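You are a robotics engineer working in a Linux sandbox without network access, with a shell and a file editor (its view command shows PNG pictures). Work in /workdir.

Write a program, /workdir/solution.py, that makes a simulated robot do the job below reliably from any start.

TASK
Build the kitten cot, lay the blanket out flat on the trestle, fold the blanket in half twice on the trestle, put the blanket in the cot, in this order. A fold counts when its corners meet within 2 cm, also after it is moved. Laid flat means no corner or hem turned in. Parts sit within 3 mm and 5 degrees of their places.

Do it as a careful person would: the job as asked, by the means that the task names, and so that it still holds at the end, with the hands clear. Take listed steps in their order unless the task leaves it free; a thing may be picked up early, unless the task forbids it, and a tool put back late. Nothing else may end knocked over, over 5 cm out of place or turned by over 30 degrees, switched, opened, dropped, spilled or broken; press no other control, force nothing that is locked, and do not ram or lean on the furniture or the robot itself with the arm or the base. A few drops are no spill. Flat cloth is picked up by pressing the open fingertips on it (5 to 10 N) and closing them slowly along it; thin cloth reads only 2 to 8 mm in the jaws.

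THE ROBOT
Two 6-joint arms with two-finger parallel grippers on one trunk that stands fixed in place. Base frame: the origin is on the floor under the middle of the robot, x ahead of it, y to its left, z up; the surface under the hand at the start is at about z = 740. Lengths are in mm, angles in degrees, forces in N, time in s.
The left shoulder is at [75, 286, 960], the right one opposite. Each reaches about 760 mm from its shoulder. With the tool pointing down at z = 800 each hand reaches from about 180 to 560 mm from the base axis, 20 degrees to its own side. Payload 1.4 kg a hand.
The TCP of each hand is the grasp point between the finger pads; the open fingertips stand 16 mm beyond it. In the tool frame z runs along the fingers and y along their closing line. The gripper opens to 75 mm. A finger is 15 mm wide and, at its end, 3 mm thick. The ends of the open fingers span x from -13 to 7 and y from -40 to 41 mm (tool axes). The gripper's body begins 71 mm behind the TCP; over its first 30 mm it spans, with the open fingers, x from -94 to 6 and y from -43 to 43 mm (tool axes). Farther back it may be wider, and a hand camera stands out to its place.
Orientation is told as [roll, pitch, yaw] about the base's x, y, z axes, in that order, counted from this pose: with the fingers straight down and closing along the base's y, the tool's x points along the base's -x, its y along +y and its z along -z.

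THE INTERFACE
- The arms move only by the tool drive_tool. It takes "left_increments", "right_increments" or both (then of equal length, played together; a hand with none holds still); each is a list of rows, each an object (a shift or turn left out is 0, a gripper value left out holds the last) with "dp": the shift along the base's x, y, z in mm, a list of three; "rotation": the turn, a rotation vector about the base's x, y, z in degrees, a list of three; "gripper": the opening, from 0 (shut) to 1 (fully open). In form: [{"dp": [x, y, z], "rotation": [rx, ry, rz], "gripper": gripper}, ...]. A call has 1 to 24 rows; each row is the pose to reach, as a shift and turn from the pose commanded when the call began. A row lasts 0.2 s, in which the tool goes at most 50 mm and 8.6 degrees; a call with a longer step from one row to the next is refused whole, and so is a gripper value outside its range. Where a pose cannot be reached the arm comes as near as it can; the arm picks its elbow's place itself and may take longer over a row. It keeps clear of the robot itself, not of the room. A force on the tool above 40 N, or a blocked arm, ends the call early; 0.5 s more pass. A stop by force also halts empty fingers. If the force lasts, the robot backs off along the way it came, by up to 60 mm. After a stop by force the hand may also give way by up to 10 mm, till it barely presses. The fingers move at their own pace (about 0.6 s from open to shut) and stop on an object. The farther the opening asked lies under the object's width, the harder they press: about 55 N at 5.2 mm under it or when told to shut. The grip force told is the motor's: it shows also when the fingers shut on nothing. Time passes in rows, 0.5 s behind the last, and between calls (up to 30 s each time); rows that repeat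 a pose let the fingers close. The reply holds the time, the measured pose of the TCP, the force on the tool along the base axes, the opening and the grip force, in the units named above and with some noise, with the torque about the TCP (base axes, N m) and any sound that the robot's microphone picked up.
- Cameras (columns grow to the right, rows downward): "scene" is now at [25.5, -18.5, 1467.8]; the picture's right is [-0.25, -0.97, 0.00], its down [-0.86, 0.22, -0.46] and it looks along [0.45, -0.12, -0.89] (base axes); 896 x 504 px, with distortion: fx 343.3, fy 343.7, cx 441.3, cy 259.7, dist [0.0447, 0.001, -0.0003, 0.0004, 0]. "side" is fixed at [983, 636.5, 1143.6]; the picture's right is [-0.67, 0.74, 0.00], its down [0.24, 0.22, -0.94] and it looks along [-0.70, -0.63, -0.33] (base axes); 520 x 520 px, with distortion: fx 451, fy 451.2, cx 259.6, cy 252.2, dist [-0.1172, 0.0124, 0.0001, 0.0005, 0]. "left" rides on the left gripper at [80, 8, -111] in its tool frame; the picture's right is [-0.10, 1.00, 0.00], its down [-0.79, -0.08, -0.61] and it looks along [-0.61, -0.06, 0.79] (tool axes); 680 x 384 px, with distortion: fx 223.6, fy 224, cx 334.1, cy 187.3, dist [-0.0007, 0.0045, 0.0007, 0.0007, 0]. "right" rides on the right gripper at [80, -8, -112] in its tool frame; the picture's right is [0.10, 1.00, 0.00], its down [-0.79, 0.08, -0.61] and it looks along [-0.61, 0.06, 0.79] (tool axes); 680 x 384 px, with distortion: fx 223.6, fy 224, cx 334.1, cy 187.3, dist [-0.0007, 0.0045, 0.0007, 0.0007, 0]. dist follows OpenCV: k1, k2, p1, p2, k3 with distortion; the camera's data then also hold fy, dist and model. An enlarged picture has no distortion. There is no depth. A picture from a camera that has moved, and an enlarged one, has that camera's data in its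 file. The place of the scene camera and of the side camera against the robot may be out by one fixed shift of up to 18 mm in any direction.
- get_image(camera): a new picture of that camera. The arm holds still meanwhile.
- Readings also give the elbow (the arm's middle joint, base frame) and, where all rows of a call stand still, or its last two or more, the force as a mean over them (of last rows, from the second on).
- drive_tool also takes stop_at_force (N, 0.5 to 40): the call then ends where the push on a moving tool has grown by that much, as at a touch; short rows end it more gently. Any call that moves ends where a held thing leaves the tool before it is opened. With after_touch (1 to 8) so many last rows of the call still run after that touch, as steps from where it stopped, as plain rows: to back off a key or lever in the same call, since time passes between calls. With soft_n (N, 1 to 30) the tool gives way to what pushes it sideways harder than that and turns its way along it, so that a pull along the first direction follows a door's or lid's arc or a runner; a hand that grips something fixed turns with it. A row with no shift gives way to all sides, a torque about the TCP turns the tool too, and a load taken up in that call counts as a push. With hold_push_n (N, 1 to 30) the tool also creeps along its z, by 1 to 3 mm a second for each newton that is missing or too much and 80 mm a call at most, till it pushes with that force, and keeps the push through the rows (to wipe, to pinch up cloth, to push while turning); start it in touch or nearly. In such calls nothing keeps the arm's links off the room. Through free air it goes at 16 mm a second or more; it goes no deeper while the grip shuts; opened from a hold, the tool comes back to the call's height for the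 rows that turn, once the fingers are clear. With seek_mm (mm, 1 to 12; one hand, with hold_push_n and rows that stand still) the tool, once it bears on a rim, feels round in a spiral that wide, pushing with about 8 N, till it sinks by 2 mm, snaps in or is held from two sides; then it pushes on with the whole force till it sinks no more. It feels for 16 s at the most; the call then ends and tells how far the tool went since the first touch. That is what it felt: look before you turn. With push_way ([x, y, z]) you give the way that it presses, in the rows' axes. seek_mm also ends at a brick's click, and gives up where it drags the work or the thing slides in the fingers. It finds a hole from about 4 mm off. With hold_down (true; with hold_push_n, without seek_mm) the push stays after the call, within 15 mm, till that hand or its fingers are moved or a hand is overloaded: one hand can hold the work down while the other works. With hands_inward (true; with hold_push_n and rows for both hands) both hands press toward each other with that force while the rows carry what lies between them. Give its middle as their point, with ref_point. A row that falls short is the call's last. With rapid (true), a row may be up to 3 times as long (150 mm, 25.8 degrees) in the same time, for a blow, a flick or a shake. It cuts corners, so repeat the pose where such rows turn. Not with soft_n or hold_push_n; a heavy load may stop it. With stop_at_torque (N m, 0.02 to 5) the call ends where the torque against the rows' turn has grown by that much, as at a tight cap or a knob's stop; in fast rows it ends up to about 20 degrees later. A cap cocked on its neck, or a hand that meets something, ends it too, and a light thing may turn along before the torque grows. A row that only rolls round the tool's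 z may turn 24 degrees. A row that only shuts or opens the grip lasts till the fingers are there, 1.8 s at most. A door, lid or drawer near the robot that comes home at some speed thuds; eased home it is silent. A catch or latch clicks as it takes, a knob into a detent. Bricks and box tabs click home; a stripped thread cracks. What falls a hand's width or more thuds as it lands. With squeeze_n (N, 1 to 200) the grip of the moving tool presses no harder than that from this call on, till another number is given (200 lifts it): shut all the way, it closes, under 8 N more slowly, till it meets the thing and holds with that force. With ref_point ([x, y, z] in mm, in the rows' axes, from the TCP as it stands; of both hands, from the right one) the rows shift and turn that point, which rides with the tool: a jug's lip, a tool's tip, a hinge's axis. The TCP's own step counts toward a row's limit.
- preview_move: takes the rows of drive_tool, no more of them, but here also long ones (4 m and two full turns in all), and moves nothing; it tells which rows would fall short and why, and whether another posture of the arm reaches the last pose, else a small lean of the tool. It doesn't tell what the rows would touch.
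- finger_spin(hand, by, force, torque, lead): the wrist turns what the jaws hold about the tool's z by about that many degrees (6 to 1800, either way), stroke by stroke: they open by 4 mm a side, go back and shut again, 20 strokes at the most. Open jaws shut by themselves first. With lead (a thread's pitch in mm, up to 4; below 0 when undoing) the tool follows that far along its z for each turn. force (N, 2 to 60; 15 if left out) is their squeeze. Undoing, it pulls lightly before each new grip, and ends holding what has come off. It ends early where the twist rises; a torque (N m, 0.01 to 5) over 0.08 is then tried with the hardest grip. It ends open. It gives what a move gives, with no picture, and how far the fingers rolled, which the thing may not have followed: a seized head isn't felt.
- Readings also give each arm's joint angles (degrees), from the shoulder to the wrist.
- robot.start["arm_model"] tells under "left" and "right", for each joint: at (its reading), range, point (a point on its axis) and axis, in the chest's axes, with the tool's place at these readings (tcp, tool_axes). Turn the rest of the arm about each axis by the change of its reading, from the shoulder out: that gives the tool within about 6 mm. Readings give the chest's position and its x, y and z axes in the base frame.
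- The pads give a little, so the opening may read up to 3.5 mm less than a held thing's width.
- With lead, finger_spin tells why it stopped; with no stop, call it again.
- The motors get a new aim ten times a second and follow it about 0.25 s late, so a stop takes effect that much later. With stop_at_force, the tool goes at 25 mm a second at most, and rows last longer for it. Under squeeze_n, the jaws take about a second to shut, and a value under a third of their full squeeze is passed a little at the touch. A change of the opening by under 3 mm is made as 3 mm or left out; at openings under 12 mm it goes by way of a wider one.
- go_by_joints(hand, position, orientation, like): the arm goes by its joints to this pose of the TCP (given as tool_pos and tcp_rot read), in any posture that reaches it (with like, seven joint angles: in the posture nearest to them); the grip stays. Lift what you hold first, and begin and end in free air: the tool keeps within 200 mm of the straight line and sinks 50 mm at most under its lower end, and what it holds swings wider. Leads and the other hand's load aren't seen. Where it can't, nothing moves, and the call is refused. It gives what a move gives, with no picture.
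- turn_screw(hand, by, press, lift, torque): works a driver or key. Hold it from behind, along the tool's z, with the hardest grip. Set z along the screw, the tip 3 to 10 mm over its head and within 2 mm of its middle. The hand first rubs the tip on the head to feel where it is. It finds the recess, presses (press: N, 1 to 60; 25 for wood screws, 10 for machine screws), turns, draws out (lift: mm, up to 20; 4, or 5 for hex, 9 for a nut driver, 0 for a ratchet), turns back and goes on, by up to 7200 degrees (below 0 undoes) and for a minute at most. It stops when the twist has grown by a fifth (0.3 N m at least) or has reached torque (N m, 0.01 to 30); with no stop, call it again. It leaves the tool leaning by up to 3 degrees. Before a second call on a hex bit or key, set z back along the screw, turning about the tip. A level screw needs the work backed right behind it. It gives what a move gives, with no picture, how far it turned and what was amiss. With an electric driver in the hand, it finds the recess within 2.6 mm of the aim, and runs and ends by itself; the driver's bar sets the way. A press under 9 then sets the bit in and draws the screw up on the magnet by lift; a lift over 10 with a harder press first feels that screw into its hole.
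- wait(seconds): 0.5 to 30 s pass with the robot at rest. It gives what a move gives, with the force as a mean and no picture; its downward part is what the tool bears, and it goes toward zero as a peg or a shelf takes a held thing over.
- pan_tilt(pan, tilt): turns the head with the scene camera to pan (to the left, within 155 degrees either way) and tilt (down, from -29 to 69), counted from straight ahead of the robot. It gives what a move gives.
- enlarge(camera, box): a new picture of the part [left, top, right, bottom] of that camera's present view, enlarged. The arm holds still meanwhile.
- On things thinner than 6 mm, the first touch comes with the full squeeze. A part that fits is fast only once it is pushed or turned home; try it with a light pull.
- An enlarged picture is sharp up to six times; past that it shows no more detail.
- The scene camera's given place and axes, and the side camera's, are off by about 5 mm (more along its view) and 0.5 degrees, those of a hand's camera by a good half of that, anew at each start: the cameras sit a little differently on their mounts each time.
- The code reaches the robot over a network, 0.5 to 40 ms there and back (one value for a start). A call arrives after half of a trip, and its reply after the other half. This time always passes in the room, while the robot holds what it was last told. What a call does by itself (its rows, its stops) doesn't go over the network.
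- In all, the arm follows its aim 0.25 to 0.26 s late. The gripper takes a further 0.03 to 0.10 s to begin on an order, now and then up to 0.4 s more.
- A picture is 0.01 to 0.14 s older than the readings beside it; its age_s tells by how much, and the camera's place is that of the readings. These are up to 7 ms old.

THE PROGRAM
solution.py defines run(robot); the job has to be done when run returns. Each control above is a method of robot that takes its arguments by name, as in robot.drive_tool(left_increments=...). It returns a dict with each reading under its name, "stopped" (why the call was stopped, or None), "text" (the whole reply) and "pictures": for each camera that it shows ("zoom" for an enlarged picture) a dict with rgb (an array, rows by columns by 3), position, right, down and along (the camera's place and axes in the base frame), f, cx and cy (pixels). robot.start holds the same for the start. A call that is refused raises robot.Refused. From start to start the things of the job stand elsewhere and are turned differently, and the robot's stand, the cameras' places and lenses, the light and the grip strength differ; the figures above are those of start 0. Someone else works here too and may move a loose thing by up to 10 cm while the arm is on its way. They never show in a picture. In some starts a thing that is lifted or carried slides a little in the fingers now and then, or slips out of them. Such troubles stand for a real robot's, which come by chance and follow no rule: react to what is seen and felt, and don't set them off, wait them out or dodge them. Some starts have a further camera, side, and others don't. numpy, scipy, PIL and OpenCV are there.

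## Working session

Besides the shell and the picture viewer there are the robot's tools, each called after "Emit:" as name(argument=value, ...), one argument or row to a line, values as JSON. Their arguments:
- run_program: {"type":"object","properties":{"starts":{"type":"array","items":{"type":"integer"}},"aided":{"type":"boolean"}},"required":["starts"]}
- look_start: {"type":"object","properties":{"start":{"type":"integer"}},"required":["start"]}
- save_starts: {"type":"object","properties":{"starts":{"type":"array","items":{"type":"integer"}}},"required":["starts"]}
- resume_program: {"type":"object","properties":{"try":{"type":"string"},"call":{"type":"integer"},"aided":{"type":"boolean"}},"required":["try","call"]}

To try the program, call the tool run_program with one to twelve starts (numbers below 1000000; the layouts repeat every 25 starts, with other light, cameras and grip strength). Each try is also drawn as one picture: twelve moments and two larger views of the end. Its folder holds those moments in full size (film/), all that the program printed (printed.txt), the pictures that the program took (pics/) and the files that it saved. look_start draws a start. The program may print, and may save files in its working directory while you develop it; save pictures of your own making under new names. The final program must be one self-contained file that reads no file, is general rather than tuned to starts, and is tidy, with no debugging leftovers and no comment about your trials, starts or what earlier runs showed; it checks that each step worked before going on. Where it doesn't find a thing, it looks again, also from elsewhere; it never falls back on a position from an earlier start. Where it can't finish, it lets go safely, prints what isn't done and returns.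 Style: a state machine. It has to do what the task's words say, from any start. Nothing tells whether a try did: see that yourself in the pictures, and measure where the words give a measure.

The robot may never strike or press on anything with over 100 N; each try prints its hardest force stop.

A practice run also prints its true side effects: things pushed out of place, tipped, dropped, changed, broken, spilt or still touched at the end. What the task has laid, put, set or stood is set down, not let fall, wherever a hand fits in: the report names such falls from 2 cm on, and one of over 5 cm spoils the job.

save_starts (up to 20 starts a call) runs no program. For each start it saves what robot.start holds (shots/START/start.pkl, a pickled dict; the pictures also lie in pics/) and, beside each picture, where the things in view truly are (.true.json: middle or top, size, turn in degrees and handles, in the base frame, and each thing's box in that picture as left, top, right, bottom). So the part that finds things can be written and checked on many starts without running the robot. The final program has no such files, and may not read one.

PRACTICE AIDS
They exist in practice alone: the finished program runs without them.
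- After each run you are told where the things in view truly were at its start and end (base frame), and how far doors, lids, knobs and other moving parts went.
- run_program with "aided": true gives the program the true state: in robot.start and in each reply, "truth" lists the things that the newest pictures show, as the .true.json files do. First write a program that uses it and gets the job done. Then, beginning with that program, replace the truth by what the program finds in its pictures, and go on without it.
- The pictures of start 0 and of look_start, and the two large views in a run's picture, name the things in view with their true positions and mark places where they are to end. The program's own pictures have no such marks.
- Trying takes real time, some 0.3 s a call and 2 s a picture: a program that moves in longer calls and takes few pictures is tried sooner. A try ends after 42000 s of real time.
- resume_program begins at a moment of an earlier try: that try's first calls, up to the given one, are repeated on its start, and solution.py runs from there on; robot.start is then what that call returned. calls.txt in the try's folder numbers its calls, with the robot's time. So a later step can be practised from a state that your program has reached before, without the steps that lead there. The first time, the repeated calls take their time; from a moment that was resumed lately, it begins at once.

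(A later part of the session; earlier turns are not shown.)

```bash
cd /workdir && cat src/d_rig.py src/e_survey.py
```

```text
# ---------------------------------------------------------------- the robot

class Trouble(Exception):
    """A step did not work out."""


class Rig:
    """Moves the arms to absolute poses and takes pictures, both corrected by what it has measured."""

    ROW_MM, ROW_DEGREES, ROWS = 46.0, 7.8, 24
    STIFFNESS = np.array([80.0, 80.0, 80.0, 10.0, 10.0, 10.0]) * 1000

    def __init__(self, robot):
        self.robot = robot
        self.reading = robot.start
        self.offsets = {hand: np.zeros(6) for hand in HANDS}
        self.bias = {hand: np.zeros(6) for hand in HANDS}
        self.command = {hand: self._read(hand) for hand in HANDS}
        self.goal = dict(self.command)
        self.load = {hand: () for hand in HANDS}
        self.gains, self.correction = np.ones(3), np.eye(4)
        self.view = Picture(robot.start["pictures"]["scene"])

    def _read(self, hand):
        rotation = Rotation.from_euler("xyz", self.reading[hand + "_tcp_rot"], True).as_matrix()
        return frame(rotation @ DOWN, self.reading[hand + "_tool_pos"])

    def solve(self, hand, poses):
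        return solve_arm(hand, poses, self.offsets[hand])

    def joints(self, hand):
        return solve_arm(hand, self._read(hand))[0] + self.offsets[hand]

    def pose(self, hand):
        return tool_pose(hand, self.joints(hand))

    def gap(self, hand):
        return self.reading[hand + "_finger_gap"]

    def balls(self, hand):
        return arm_balls(hand, self.joints(hand), self.gap(hand), self.load[hand])

    def lag(self, hand):
        return self.goal[hand][:3, 3] - self.pose(hand)[:3, 3]

    def lean(self, hand, pose, force):
        """How far the soft joints must be asked past a pose to push with a force there."""
        joints = self.solve(hand, pose)[0]
        tips = apply(tool_pose(hand, joints + np.r_[np.zeros((1, 6)), 0.1 * np.eye(6)]), [16 * EZ])[:, 0]
        return np.degrees((tips[1:] - tips[0]) / np.radians(0.1) @ force / self.STIFFNESS)

    def play(self, paths, grips=None, pace=1.0, bias=None, rows=1, **options):
        """Plays joint paths of equal length together, easing in and out.

        grips gives a hand's opening, or its openings spread over the move; bias the joint angles
        by which the command is to lie past the path's end.
        """
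        bias = {hand: (bias or {}).get(hand, self.bias[hand]) for hand in paths}
        motor, effort = {}, 1e-6
        for hand, path in paths.items():
            first = solve_arm(hand, self.command[hand])[0] - path[0]
            motor[hand] = path + np.linspace(first, bias[hand] - self.offsets[hand], len(path))
            motor[hand] = np.clip(motor[hand], MOTOR_RANGE[hand][:, 0], MOTOR_RANGE[hand][:, 1])
            poses = tool_pose(hand, motor[hand])
            turns = Rotation.from_matrix(poses[1:, :3, :3] @ poses[:-1, :3, :3].swapaxes(1, 2)).magnitude()
            effort = np.maximum.reduce([effort + 0 * turns, np.degrees(turns) / self.ROW_DEGREES,
                                        norm(np.diff(poses[:, :3, 3], axis=0)) / self.ROW_MM / pace,
                                        np.abs(np.diff(motor[hand], axis=0)).max(1) / 12.0])
        spent = np.r_[0, np.cumsum(effort)]
        rows = max(rows, int(np.ceil(spent[-1] + min(2.0, 1.5 * np.sqrt(spent[-1])))))
        speeds = np.minimum(np.minimum(np.arange(1, rows + 1), np.arange(rows, 0, -1)), 3)
        while spent[-1] * speeds.max() / speeds.sum() > 1:
            speeds = np.insert(speeds, len(speeds) // 2, speeds.max())
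        marks = spent[-1] * np.cumsum(speeds) / speeds.sum()
        tracks = {hand: tool_pose(hand, np.stack([np.interp(marks, spent, q) for q in motor[hand].T], 1))
                  for hand in paths}
        openings = {hand: np.interp(np.linspace(0, 1, len(marks) + 1)[1:], np.linspace(0, 1, np.size(grip)),
                                    np.ravel(grip)) for hand, grip in (grips or {}).items()}
        for first in range(0, len(marks), self.ROWS):
            part = slice(first, first + self.ROWS)
            self._drive({hand: track[part] for hand, track in tracks.items()},
                        {hand: opening[part] for hand, opening in openings.items()}, options)
        self.bias.update(bias)
        self.goal.update({hand: tool_pose(hand, path[-1]) for hand, path in paths.items()})

    def _drive(self, tracks, openings, options):
        increments = {}
        for hand, track in tracks.items():
            start = self.command[hand]
            increments[hand + "_increments"] = rows = [
                {"dp": (pose[:3, 3] - start[:3, 3]).round(3).tolist(),
                 "rotation": turn_vector(pose[:3, :3] @ start[:3, :3].T).round(3).tolist()} for pose in track]
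            for row, opening in zip(rows, openings.get(hand, ())):
                row["gripper"] = float(np.clip(opening / 75.0, 0, 1))
        self.reading = self.robot.drive_tool(**increments, **options)
        self.command.update({hand: track[-1] for hand, track in tracks.items()})
        if self.reading["stopped"]:
            for hand in tracks:
                self.command[hand], self.goal[hand], self.bias[hand] = self._read(hand), self.pose(hand), np.zeros(6)
            raise Trouble("a move was stopped: %s" % self.reading["stopped"])

    def through(self, hand, poses, start=None):
        """Joint path along straight lines through poses, and its least slack."""
        poses = [self.goal[hand] if start is None else start] + list(poses)
        dense = [poses[0]] + [blend(a, b, share) for a, b in zip(poses, poses[1:]) for share in np.arange(1, 13) / 12]
        joints, slack = self.solve(hand, np.array(dense))
        return joints, slack.min()

    def move(self, goals, grips=None, **options):
        """Moves hands in straight lines, each to a pose or through equally many poses."""
        self.play({hand: self.through(hand, np.reshape(goal, (-1, 4, 4)))[0] for hand, goal in goals.items()},
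                  grips, **options)

    def grip(self, grips, **options):
        self.move({hand: self.goal[hand] for hand in grips}, grips, **options)

    def settle(self, hands, tolerance=2.0, rounds=3):
        """Takes out the sag and friction that leave the hands off their goals."""
        probes = np.array([(0, 0, 16), (60, 0, 0), (0, 60, 0)])
        for _ in range(rounds):
            off = [hand for hand in hands
                   if norm(apply(self.goal[hand], probes) - apply(self.pose(hand), probes)).max() > tolerance]
            if not off:
                return
            self.move({hand: self.goal[hand] for hand in off}, bias={hand: np.clip(
                self.bias[hand] + self.solve(hand, self.goal[hand])[0] - self.joints(hand), -MOST_BIAS, MOST_BIAS)
                for hand in off})

    def relax(self, hands):
        """Lets the command come to where the hands are, so that they stop pushing."""
        self.move({hand: self.pose(hand) for hand in hands}, bias=unbiased(hands))

    def route(self, hand, end, boxes, other=None, margin=20.0):
        """A clear joint path to a posture, straight or by way of one or two others; None if there is none."""
        start = self.solve(hand, self.goal[hand])[0]
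        other = self.balls(OTHER[hand]) if other is None else other
        rng = np.random.default_rng(0)

        def room(path):
            balls = arm_balls(hand, path, max(self.gap(hand), 0 if len(self.load[hand]) else 60), self.load[hand])
            return np.minimum(clearance(balls, boxes), between(balls, other))

        shares = np.linspace(0, 1, 49)
        ends = np.minimum(room(np.array([start, end])) - 2, margin)
        needed = np.interp(shares, [0, 0.2, 0.8, 1], [ends[0], margin, margin, ends[1]])
        for attempt in range(400):
            lift = np.array([0, -1, -0.3, 0, 0, 0]) * min(attempt, 4) * 6
            stray = (rng.normal(size=6) + 0.5 * rng.normal(size=(2, 6))) * min(max(attempt - 4, 0) ** 0.7 * 2, 40)
            stops = np.clip(np.linspace(start, end, 4)[1:3] + lift + stray, *(MOTOR_RANGE[hand] + (6, -6)).T)
            stops = np.r_[[start], stops if attempt else np.linspace(start, end, 4)[1:3], [end]]
            path = np.stack([np.interp(shares, np.linspace(0, 1, 4), q) for q in stops.T], 1)
            wrists = arm_points(hand, path)[0][:, 3] - ARM_BASE[hand]
            ahead = wrists[:, 0] * np.cos(np.radians(path[:, 0])) + wrists[:, 1] * np.sin(np.radians(path[:, 0]))
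            if ahead.min() > min(80, ahead[0] - 1, ahead[-1] - 1) and (room(path) >= needed).all():
                return path
        return None

    def travel(self, goals, boxes, grips=None, pace=1.0):
        """Takes hands through free air to poses, together where their ways are clear of each other."""
        ends = {hand: self.solve(hand, pose)[0] for hand, pose in goals.items()}
        paths = {hand: self.route(hand, end, boxes) for hand, end in ends.items()}
        paths = {hand: path for hand, path in paths.items() if path is not None}
        if not paths:
            raise Trouble("no clear way for the arm")
        if len(paths) == 2 and between(*(arm_balls(hand, paths[hand], 75, self.load[hand])
                                         for hand in HANDS))[4:-4].min() < 15:
            paths.popitem()
        self.play(paths, {hand: grip for hand, grip in (grips or {}).items() if hand in paths}, pace,
                  unbiased(hand for hand in paths if not len(self.load[hand])))
        if len(paths) < len(goals):
            self.travel({hand: pose for hand, pose in goals.items() if hand not in paths}, boxes, grips, pace)

    def look(self):
        self.view = Picture(self.robot.get_image(camera="scene")["pictures"]["scene"], self.gains, self.correction)
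        return self.view

    def close_up(self, points, margin=4):
        pixels = self.view.pixels(points)
        low = np.clip(pixels.min(0) - margin, 0, self.view.size - 20)
        high = np.clip(pixels.max(0) + margin, low + 20, self.view.size)
        reply = self.robot.enlarge(camera="scene", box=[int(v) for v in np.r_[low, high]])
        return Picture(reply["pictures"]["zoom"], self.gains, self.correction)

    def correct_camera(self, change):
        self.correction = change @ self.correction
        self.view.pose = change @ self.view.pose


def unbiased(hands):
    return {hand: np.zeros(6) for hand in hands}


# ---------------------------------------------------------------- finding the things

RESTS = [np.array(q, float) for q in ((100, -12, 95, 80, 0, 0), (138, 40, 45, 80, 0, 0), (-15, 5, 80, 75, 0, 0))]


def rest_pose(hand, which=0):
    return tool_pose(hand, RESTS[which] * (SIDE[hand], 1, 1, 1, 1, 1))


def colour_masks(picture):
    red, blue = tints(picture.rgb)
    light = cv2.GaussianBlur(picture.rgb[..., 1], (0, 0), 0.8)
    green = (red < -0.11) & (blue > -0.42) & (blue < -0.04)
    level = np.median(light[green]) if green.any() else 100.0
    return {"green": green, "lawn": (red < 0) & (blue < -0.45),
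            "wood": (red > 0.13) & (red < 0.5) & (blue < -0.3),
            "cloth": (red > 0.17) & (blue > -0.14) & (red + blue > 0.17),
            "white": (np.abs(red - 0.02) < 0.11) & (blue > -0.26) & (light > min(1.05 * level, 150))}


def largest(mask):
    labels, count = ndimage.label(mask)
    return labels == 1 + np.argmax(np.bincount(labels.ravel())[1:]) if count else mask


def opened(mask, size):
    return cv2.morphologyEx(mask.view(np.uint8), cv2.MORPH_OPEN, np.ones((size, size), np.uint8)).view(bool)


class Scene:
    """Where the things of the job are, as far as they have been seen."""

    def __init__(self, rig):
        self.rig = rig
        self.table = self.table_size = self.cot = self.leaflet = self.rack = None
        self.boards = {}

    def boxes(self, *left_out):
        items = [(self.cot, part) for part in COT] if self.cot is not None and "cot" not in left_out else []
        for name, pose in self.boards.items():
            items += [(pose, part) for part in BOARDS[name] if name not in left_out]
        if self.rack is not None and "rack" not in left_out:
            items.append((self.rack, RACK))
        if self.leaflet is not None and "leaflet" not in left_out:
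            items.append((self.leaflet @ frame(turn(EX, -26.6)), block((-210, 210), (0, 110), (0, 297))))
        return BODY + TABLE_TOP + Boxes(items)

    def rest(self, hands=HANDS, which=0):
        self.rig.travel({hand: rest_pose(hand, which) for hand in hands}, self.boxes())

    def balance_colours(self):
        """Scales the colours so that the robot's own grey beam has none."""
        view = self.rig.view
        pixels = view.pixels(block(np.linspace(60, 135, 12), np.linspace(-200, 200, 40), [900]))
        colour = np.median(sample(cv2.blur(view.rgb, (5, 5)), pixels[view.shows(pixels, 3)]), 0)
        if np.isfinite(colour).all():
            self.rig.gains = self.rig.gains * np.clip(colour[1] / colour, 0.8, 1.25)

    def find_table(self, view):
        top = largest(opened(colour_masks(view)["green"], 5))
        if top.sum() < 0.04 * top.size:
            return False
        rim = max(cv2.findContours(top.view(np.uint8), cv2.RETR_EXTERNAL, cv2.CHAIN_APPROX_NONE)[0], key=len)
        centre, size, angle = cv2.minAreaRect(view.on_level(rim[:, 0], TABLE_Z)[:, :2].astype(np.float32))
        angle += 90 * (size[0] > size[1])
        angle += 180 * (toward(angle)[:2] @ centre < 0)
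        self.table, self.table_size = frame(turn(EZ, angle), at_height(centre, TABLE_Z)), np.sort(size)
        return True

    def face_table(self):
        """Turns the head to the trestle, where it then stays."""
        rig = self.rig
        for pan in (None, 0, 50, -50):
            if pan is not None:
                rig.reading = rig.robot.pan_tilt(pan=pan, tilt=55)
            if self.find_table(rig.look()):
                ahead = unit(at_height(self.table[:3, 3], 0)) + self.table[:3, 0]
                rig.reading = rig.robot.pan_tilt(pan=float(heading(ahead)) - 4, tilt=55)
                if self.find_table(rig.look()):
                    return
        raise Trouble("the trestle is not in sight")

    def places(self, step, inset):
        x, y = self.table_size / 2 - inset
        return apply(self.table, block(np.arange(-x, x, step), np.arange(-y, y, step), [0]))

    def evidence(self, colour, hidden=()):
        """+1 where the head camera shows a colour, -1 where it shows another, 0 where it can't tell."""
        view = self.rig.view
        masks = colour_masks(view)
        against = np.any([mask for name, mask in masks.items() if name not in (colour, "wood")], 0)
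        unseen = fill(view, [BEAM, *hidden])
        for hand in HANDS:
            unseen |= shade(view, self.rig.balls(hand), 6)
            shoulder, elbow = arm_points(hand, self.rig.joints(hand))[0][:2]
            unseen |= shade(view, (np.linspace(shoulder, elbow, 8), np.full(8, 40)))
        return (masks[colour].astype(np.float32) - against) * ~unseen

    def find_cot(self):
        """Measures the cot where it was last seen, or else searches the trestle for it."""
        for guess in (self.cot, None):
            if guess is None:
                guess, _ = search_shape(self.rig.look(), COT, self.evidence("wood"), self.places(30, 120),
                                        np.arange(0, 180, 10))
                old = self.table[:3, 0] if self.cot is None else self.cot[:3, 1]
                guess = guess @ frame(turn(EZ, 180 * (guess[:3, 1] @ old < 0)))
            picture = self.rig.close_up(apply(guess, np.concatenate(COT)), 8)
            loose = (2, 20) if self.cot is None else ((0.3, 0.3, 5), (20, 20, 2))
            for reach in (30, 10):
                guess, support = fit_shape([picture], COT, guess, wooden, reach, loose)
            trace("cot", guess[:3, 3], heading(guess[:3, 0]), support)
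            if support > 0.5:
                self.cot = guess
                return
        raise Trouble("the cot is not in sight")

    def level_camera(self):
        """Corrects the head camera so that the cot stands level on the trestle."""
        eye = self.rig.view.eye
        change = shift(eye) @ frame(turn(np.degrees(np.cross(self.cot[:3, 2], EZ)))) @ shift(-eye)
        self.correct(shift(0, 0, TABLE_Z - (change @ self.cot)[2, 3]) @ change)

    def correct(self, change):
        self.rig.correct_camera(change)
        self.table, self.cot, self.leaflet, self.rack = (
            None if pose is None else change @ pose for pose in (self.table, self.cot, self.leaflet, self.rack))
        self.boards = {name: change @ pose for name, pose in self.boards.items()}

    def find_leaflet(self):
        yaws = heading(self.table[:3, 0]) - 90 + np.arange(-48, 49, 8)
        pose, score = search_shape(self.rig.view, LEAFLET, self.evidence("white"), self.places(25, 130), yaws)
        trace("leaflet", pose[:3, 3], heading(pose[:3, 0]), score)
        if score > 0.4:
            self.leaflet = pose

    def find_rack(self, names):
        """Finds the rack by the boards that still stand in it."""
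        parts = [apply(RACK_SLOT[name], part) for name in names for part in BOARDS[name]]
        hidden = [] if self.leaflet is None else [apply(self.leaflet, LEAFLET[0] * (1.03, 1, 1) + (0, -6, 0))]
        hidden += [apply(pose, part) for name, pose in self.boards.items() if name not in names for part in BOARDS[name]]
        view = self.rig.view
        evidence = self.evidence("white", hidden)
        evidence *= fill(view, [apply(self.table, block(*[(-s / 2 + 8, s / 2 - 8) for s in self.table_size], [0]))])
        places = self.places(14, 60)
        near = cv2.dilate(opened(evidence > 0, 2).view(np.uint8), np.ones((31, 31), np.uint8))
        places = places[sample(near, view.pixels(places + 50 * EZ)) > 0]
        if not len(places):
            return False
        pose, score = search_shape(view, parts, evidence, places, np.arange(0, 360, 6))
        picture = self.rig.close_up(apply(pose, np.concatenate(parts)), 8)
        for reach in (14, 5):
            pose, support = fit_shape([picture], parts, pose, colourless, reach, ((0.2, 0.2, 4), (15, 15, 1)))
        trace("rack", pose[:3, 3], heading(pose[:3, 0]), score, support)
        if support > 0.55:
            self.rack = pose
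            self.boards.update({name: pose @ RACK_SLOT[name] for name in names})
        return support > 0.55

    def seek_rack(self, names):
        for which in range(len(RESTS)):
            if which:
                self.rest(which=which)
                self.rig.look()
            if self.find_rack(names):
                return
        raise Trouble("the boards are not in sight")

    def see_hand(self, hand, reach):
        """The pose of a hand as the head camera sees it, or None."""
        rig = self.rig
        pose = rig.pose(hand)
        parts, rest = gripper_shape(hand, rig.gap(hand))
        picture = rig.close_up(apply(pose, np.concatenate(parts)), 16)
        for reach in (reach, reach / 2, 5):
            pose, support = fit_shape([picture], parts, pose, colourless, reach, (3, 8),
                                      [apply(pose, part) for part in rest])
        trace("hand", hand, pose[:3, 3] - rig.pose(hand)[:3, 3], support, show=(picture, parts, pose))
        return pose if support > 0.65 else None

    def showing_postures(self, hand, count):
        """Varied postures in which the head camera sees the fingers against the trestle."""
        rig, eye = self.rig, self.rig.view.eye
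        joints = np.random.default_rng(1).uniform((-70, -10, 30, -20, -55, -90), (70, 70, 140, 80, 55, 90), (30000, 6))
        poses = tool_pose(hand, joints)
        marks = apply(poses, [(0, 38, 10), (0, -38, 10), (86, 0, -120)])
        behind = apply(inverse(self.table), eye + (marks - eye) * (eye[2] - TABLE_Z) / (eye[2] - marks[..., 2:]))
        facing = np.einsum("nij,ni->nj", poses[:, :3, :3], unit(eye - poses[:, :3, 3]))
        good = ((np.abs(behind[..., :2]) < self.table_size / 2 - 45).all((1, 2)) & (behind[..., 0] < 20).all(1)
                & (marks[..., 0] > 230).all(1) & (np.abs(poses[:, 2, 3] - TABLE_Z - 175) < 35)
                & (facing[:, 2] > -0.6) & (facing[:, 0] > 0.1) & (np.abs(facing[:, 1]) > 0.35)
                & (np.abs(facing[:, 1]) < 0.8) & (poses[:, 2, 2] < -0.45))
        joints, marks = joints[good], marks[good]
        balls = arm_balls(hand, joints)
        links = balls[0][:, :len(LINK_BALLS)], balls[1][:len(LINK_BALLS)]
        joints = joints[(clearance(balls, self.boxes()) > 45) & (sight(eye, marks, links).min(1) > 30)
                        & (SIDE[hand] * balls[0][..., 1] - balls[1] > 10).all(1)]
        chosen = [joints[np.argmin(norm(joints - joints.mean(0)))]]
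        while len(chosen) < count:
            spread = np.min([norm((joints - q) * (2, 2, 1, 1, 1, 0.5)) for q in chosen], 0)
            chosen.append(joints[np.argsort(spread)[int(0.95 * len(spread))]])
        tour = [rig.joints(hand)]
        while chosen:
            tour.append(chosen.pop(int(np.argmin([np.abs(q - tour[-1]).max() for q in chosen]))))
        return tour[1:]

    def calibrate(self, count=7):
        """Finds the joints' zero errors and the head camera's place by watching the hands."""
        rig, sightings = self.rig, []
        for postures in zip(*(self.showing_postures(hand, count) for hand in HANDS)):
            rig.travel({hand: tool_pose(hand, q) for hand, q in zip(HANDS, postures)}, self.boxes(),
                       dict.fromkeys(HANDS, 75))
            rig.grip(dict.fromkeys(HANDS, 75))
            for hand in HANDS:
                seen = self.see_hand(hand, 30)
                if seen is not None:
                    sightings.append((hand, rig.joints(hand) - rig.offsets[hand], seen))
        if min(sum(s[0] == hand for s in sightings) for hand in HANDS) < 3:
            raise Trouble("the hands were not seen well enough")
        eye, marks = rig.view.eye, np.array([(0, 38, 10), (0, -38, 10), (86, 0, -120)])

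        def camera_change(x):
            return shift(eye + x[15:18]) @ frame(turn(x[12:15])) @ shift(-eye)

        def misses(x):
            errors = []
            for hand, joints, seen in sightings:
                points = apply(camera_change(x) @ seen, marks)
                error = apply(tool_pose(hand, joints + (x[:6] if hand == "left" else x[6:12])), marks) - points
                rays = unit(points - eye)
                errors.append(error - 0.75 * rays * (error * rays).sum(1, keepdims=True))
            lifted = (camera_change(x) @ self.cot)[2, 3] - self.cot[2, 3]
            return np.r_[np.ravel(errors), x[:12] / 4, x[12:15] / (0.15, 0.15, 0.7), x[15:] / 12, lifted / 0.5]

        fit = optimize.least_squares(misses, np.zeros(18), loss="soft_l1")
        trace("calibration", len(sightings), fit.x, np.sqrt(np.mean(fit.fun ** 2)))
        self.correct(camera_change(fit.x))
        rig.offsets = {"left": fit.x[:6], "right": fit.x[6:12]}
        rig.goal = {hand: rig.pose(hand) for hand in HANDS}

    def survey(self):
        self.balance_colours()
        self.rest()
        self.face_table()
        self.find_cot()
        self.level_camera()
        self.find_table(self.rig.view)
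        self.find_leaflet()
        self.seek_rack(list(BOARDS))
        self.calibrate()
```

```bash
cd /workdir && cat dev/lib.py solution.py dev/mos.py; ls runs | tail -30
```

```text
import glob,json,os,sys,pickle,time
for _f in sorted(glob.glob('/workdir/src/*.py')):
    exec(compile(open(_f).read(),_f,'exec'))
from PIL import Image
np.set_printoptions(precision=1,suppress=True,linewidth=170)
def load(path):
    d=json.load(open(path[:-4]+'.json')); d['rgb']=np.array(Image.open(path).convert('RGB'))
    p=Picture(d); p.path=path; return p
def save(path,img): Image.fromarray(np.asarray(img).astype(np.uint8)).save(path)
def mosaic(imgs,cols,path='/tmp/m.png',w=None):
    imgs=[np.dstack([i]*3) if i.ndim==2 else i for i in imgs]
    if w: imgs=[cv2.resize(i,(w,int(i.shape[0]*w/i.shape[1])),interpolation=cv2.INTER_AREA) for i in imgs]
    h=max(i.shape[0] for i in imgs);w=max(i.shape[1] for i in imgs);rows=-(-len(imgs)//cols)
    m=np.zeros((h*rows,w*cols,3),np.uint8)
    for k,i in enumerate(imgs): m[h*(k//cols):h*(k//cols)+i.shape[0],w*(k%cols):w*(k%cols)+i.shape[1]]=i
    save(path,m)
def label(img,t,at=(4,14)):
    cv2.putText(img,str(t),at,0,0.5,(0,0,0),3);cv2.putText(img,str(t),at,0,0.5,(255,255,0),1);return img
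def truth(s):
    d={}
    for s2 in (s%25,s%25+25):
        for f in glob.glob(f'/workdir/shots/{s2}/pics/*.true.json'):
            for o in json.load(open(f))['things']: d[o['name']]=o
    return d
import re
def start_no(): return int(re.search(r'start(\d+)',os.getcwd()).group(1))
def log(*a):
    with open('log.txt','a') as f: print(*a,file=f)
class Spy:
    """dev wrapper: logs every call and keeps truth"""
    def __init__(s,robot):
        s._r=robot; s.start=robot.start; s.Refused=robot.Refused; s.T={o['name']:o for o in robot.start.get('truth',[])}; s.n=0; s.t0=time.time()
        s.f=open('calls.pkl','wb'); SPY[0]=s; s.t=0
    def __getattr__(s,name):
        def call(**k):
            r=getattr(s._r,name)(**k); s.n+=1; s.t=r.get('t',s.t)
            s.T.update({o['name']:o for o in r.get('truth',[])})
            pickle.dump((s.n,name,k,{a:b for a,b in r.items() if a!='pictures'},time.time()-s.t0),s.f); s.f.flush()
            extra=[l for l in r['text'].split('\n') if not re.match(r'(t:|left_|right_|chest|head pan|taken|\S+ joints allow|[\d.]+ times)',l)]
            if extra or r['stopped']: log('   #',s.n,name,r.get('t'),extra)
            return r
        return call
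def box(c,size,yaw=0):
    return np.array([np.array(c)+turn(EZ,yaw)@(np.array(s)*size/2) for s in itertools.product((-1,1),repeat=3)])
def calls(d):
    out=[];f=open(d+'/calls.pkl','rb')
    try:
        while True: out.append(pickle.load(f))
    except Exception: return out
def pic(d):
    p=Picture.__new__(Picture); p.__dict__=dict(d); return p
def draw(p,parts,pose,img=None,col=(255,255,0),covers=()):
    img=u8(p) if img is None else img
    for u in outline(p,parts,pose,covers)[1]: cv2.circle(img,tuple((u*16).astype(int)),12,col,-1,cv2.LINE_AA,4)
    return img

def u8(p): return np.clip(p.rgb,0,255).astype(np.uint8)
SPY=[None]; _k=[0]
def fmt(x):
    if isinstance(x,(float,np.floating)): return f'{x:.2f}'
    return str(x)
def trace(*a,show=None,img=None):
    s=SPY[0]
    if s is None: print(*map(fmt,a)); return
    tag=''
    if show is not None or img is not None:
        _k[0]+=1; tag=f'd{_k[0]:03d}_{a[0]}.jpg'.replace(' ','_'); Image.fromarray(draw(*show) if img is None else img).save(tag,quality=88)
    log(f'[{s.n} t={s.t} r={time.time()-s.t0:.0f}]',*map(fmt,a),tag)
import sys; sys.path.insert(0,'/workdir/dev')
from lib import *
import traceback
def run(robot):
  try:
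    robot=Spy(robot); g=Rig(robot); sc=Scene(g); T=truth(start_no())
    sc.survey()
    log('ERR cot',sc.cot[:3,3]-at_height(T['cot']['top'],740),'rack',sc.rack[:3,3]-at_height(T['board rack']['centre'],740),round(wrap(heading(sc.rack[:3,0])-T['board rack']['yaw']),1),'table',sc.table[:3,3]-T['trestle']['top'],sc.table_size)
    sc.rest(); v=g.look(); im=u8(v)
    for P,c in sc.boxes().items: draw(v,[c],P,im)
    trace('all',img=im)
    pickle.dump({k:v for k,v in sc.__dict__.items() if k!='rig'}|{'view':v.__dict__},open('scene.pkl','wb'))
  except Exception: log(traceback.format_exc())
import sys
from PIL import Image, ImageDraw
# usage: mos.py out cols width files...
out,cols,w=sys.argv[1],int(sys.argv[2]),int(sys.argv[3]); fs=sys.argv[4:]
ims=[Image.open(f).convert('RGB') for f in fs]
ims=[i.resize((w,int(i.height*w/i.width)),Image.LANCZOS) for i in ims]
h=max(i.height for i in ims); rows=(len(ims)+cols-1)//cols
m=Image.new('RGB',(w*cols,h*rows))
for k,i in enumerate(ims):
    ImageDraw.Draw(i).text((3,3),fs[k].split('/')[-1],fill=(255,255,0),stroke_width=1,stroke_fill=(0,0,0))
    m.paste(i,(w*(k%cols),h*(k//cols)))
m.save(out)
003_start6
004_start0
004_start19
004_start3
004_start8
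005_start1
005_start29
005_start4
005_start54
006_start14
006_start22
006_start39
006_start47
006_start64
007_start1
008_start0
008_start23
008_start3
```

```bash
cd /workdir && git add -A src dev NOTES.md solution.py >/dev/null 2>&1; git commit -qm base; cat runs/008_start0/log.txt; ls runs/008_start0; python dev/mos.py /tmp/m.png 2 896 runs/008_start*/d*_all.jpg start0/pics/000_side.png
```

```text
[6 t=5.4 r=10] cot [ 394.6 -419.8  753.4] -89.86 0.94 
[6 t=5.4 r=10] leaflet [660.3 133.8 740. ] -101.08 0.80 
[7 t=5.4 r=12] rack [366.  268.1 741.2] 15.04 0.47 0.73 
[10 t=10.8 r=16] hand left [12.5  0.9 -0.2] 0.49 d001_hand.jpg
[11 t=10.8 r=17] hand right [ 1.5 -2.9  1.6] 0.83 d002_hand.jpg
[14 t=13.7 r=20] hand left [15.8  6.5  5. ] 0.91 d003_hand.jpg
[15 t=13.7 r=21] hand right [ 5.6 -4.9  0.5] 0.91 d004_hand.jpg
[18 t=17.2 r=25] hand left [10.  10.3 -2.4] 0.84 d005_hand.jpg
[19 t=17.2 r=26] hand right [ 6.1  0.4 -0. ] 0.94 d006_hand.jpg
[22 t=21.1 r=30] hand left [10.   4.6 -0.4] 0.81 d007_hand.jpg
[23 t=21.1 r=31] hand right [3.3 1.  4.2] 0.71 d008_hand.jpg
[26 t=23.8 r=34] hand left [-3.1  0.  35.2] 0.48 d009_hand.jpg
[27 t=23.8 r=35] hand right [3.2 0.3 1. ] 0.86 d010_hand.jpg
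[30 t=26.5 r=38] hand left [-2.9  0.1 34.9] 0.50 d011_hand.jpg
[31 t=26.5 r=38] hand right [3.4 0.5 0.2] 0.78 d012_hand.jpg
[34 t=29.6 r=42] hand left [1.9 6.9 8.5] 0.23 d013_hand.jpg
[35 t=29.6 r=43] hand right [2.8 0.3 3.3] 0.80 d014_hand.jpg
[35 t=29.6 r=43] calibration 10 [  3.9  -0.5   1.9   5.7  -0.1   0.2   3.4   0.   -0.2  -1.    0.   -1.2  -0.1  -0.1   3.5 -18.1  -1.   -1. ] 0.81 
ERR cot [11.8 22.6 -0.2] rack [-29.4  18.8   0.3] 3.5 table [-13.1  32.9  -0.4] [ 759.5 1396.1]
[37 t=34.6 r=48] all d015_all.jpg
calls.pkl
calls.txt
d001_hand.jpg
d002_hand.jpg
d003_hand.jpg
d004_hand.jpg
d005_hand.jpg
d006_hand.jpg
d007_hand.jpg
d008_hand.jpg
d009_hand.jpg
d010_hand.jpg
d011_hand.jpg
d012_hand.jpg
d013_hand.jpg
d014_hand.jpg
d015_all.jpg
film
film.png
log.txt
pics
printed.txt
scene.pkl
solution.pybash: git: command not found
```

View /tmp/m.png

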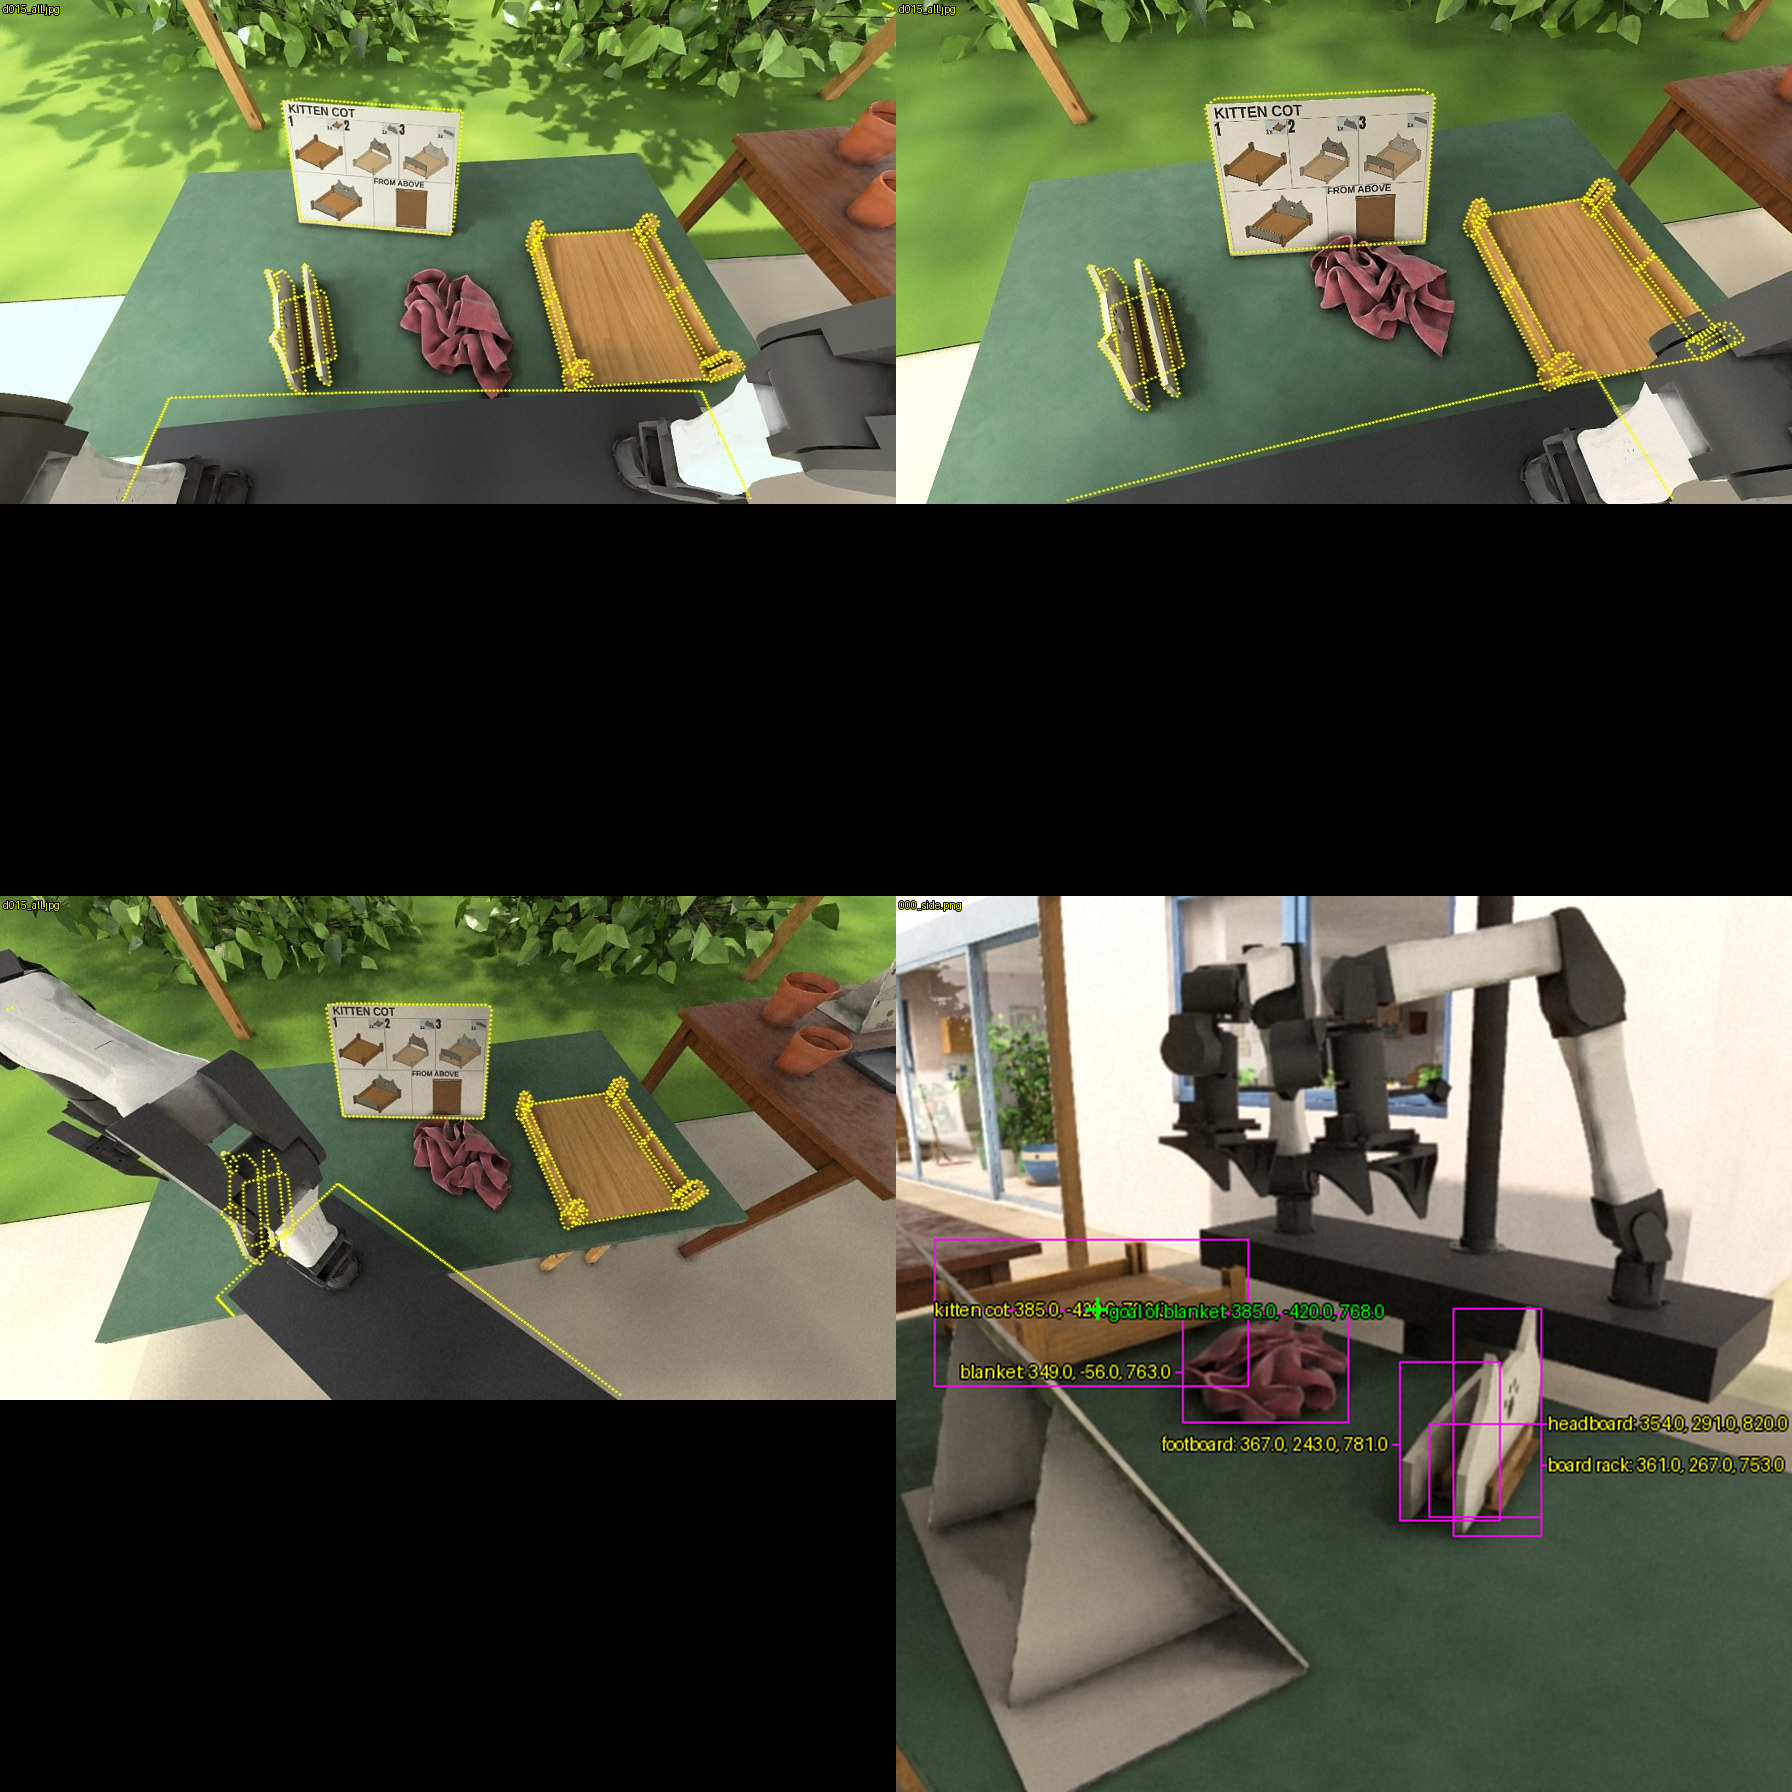

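```bash
cd /workdir && python dev/mos.py /tmp/m.png 3 600 runs/008_start0/d00[1-9]_hand.jpg
```

```text
(no output)
```

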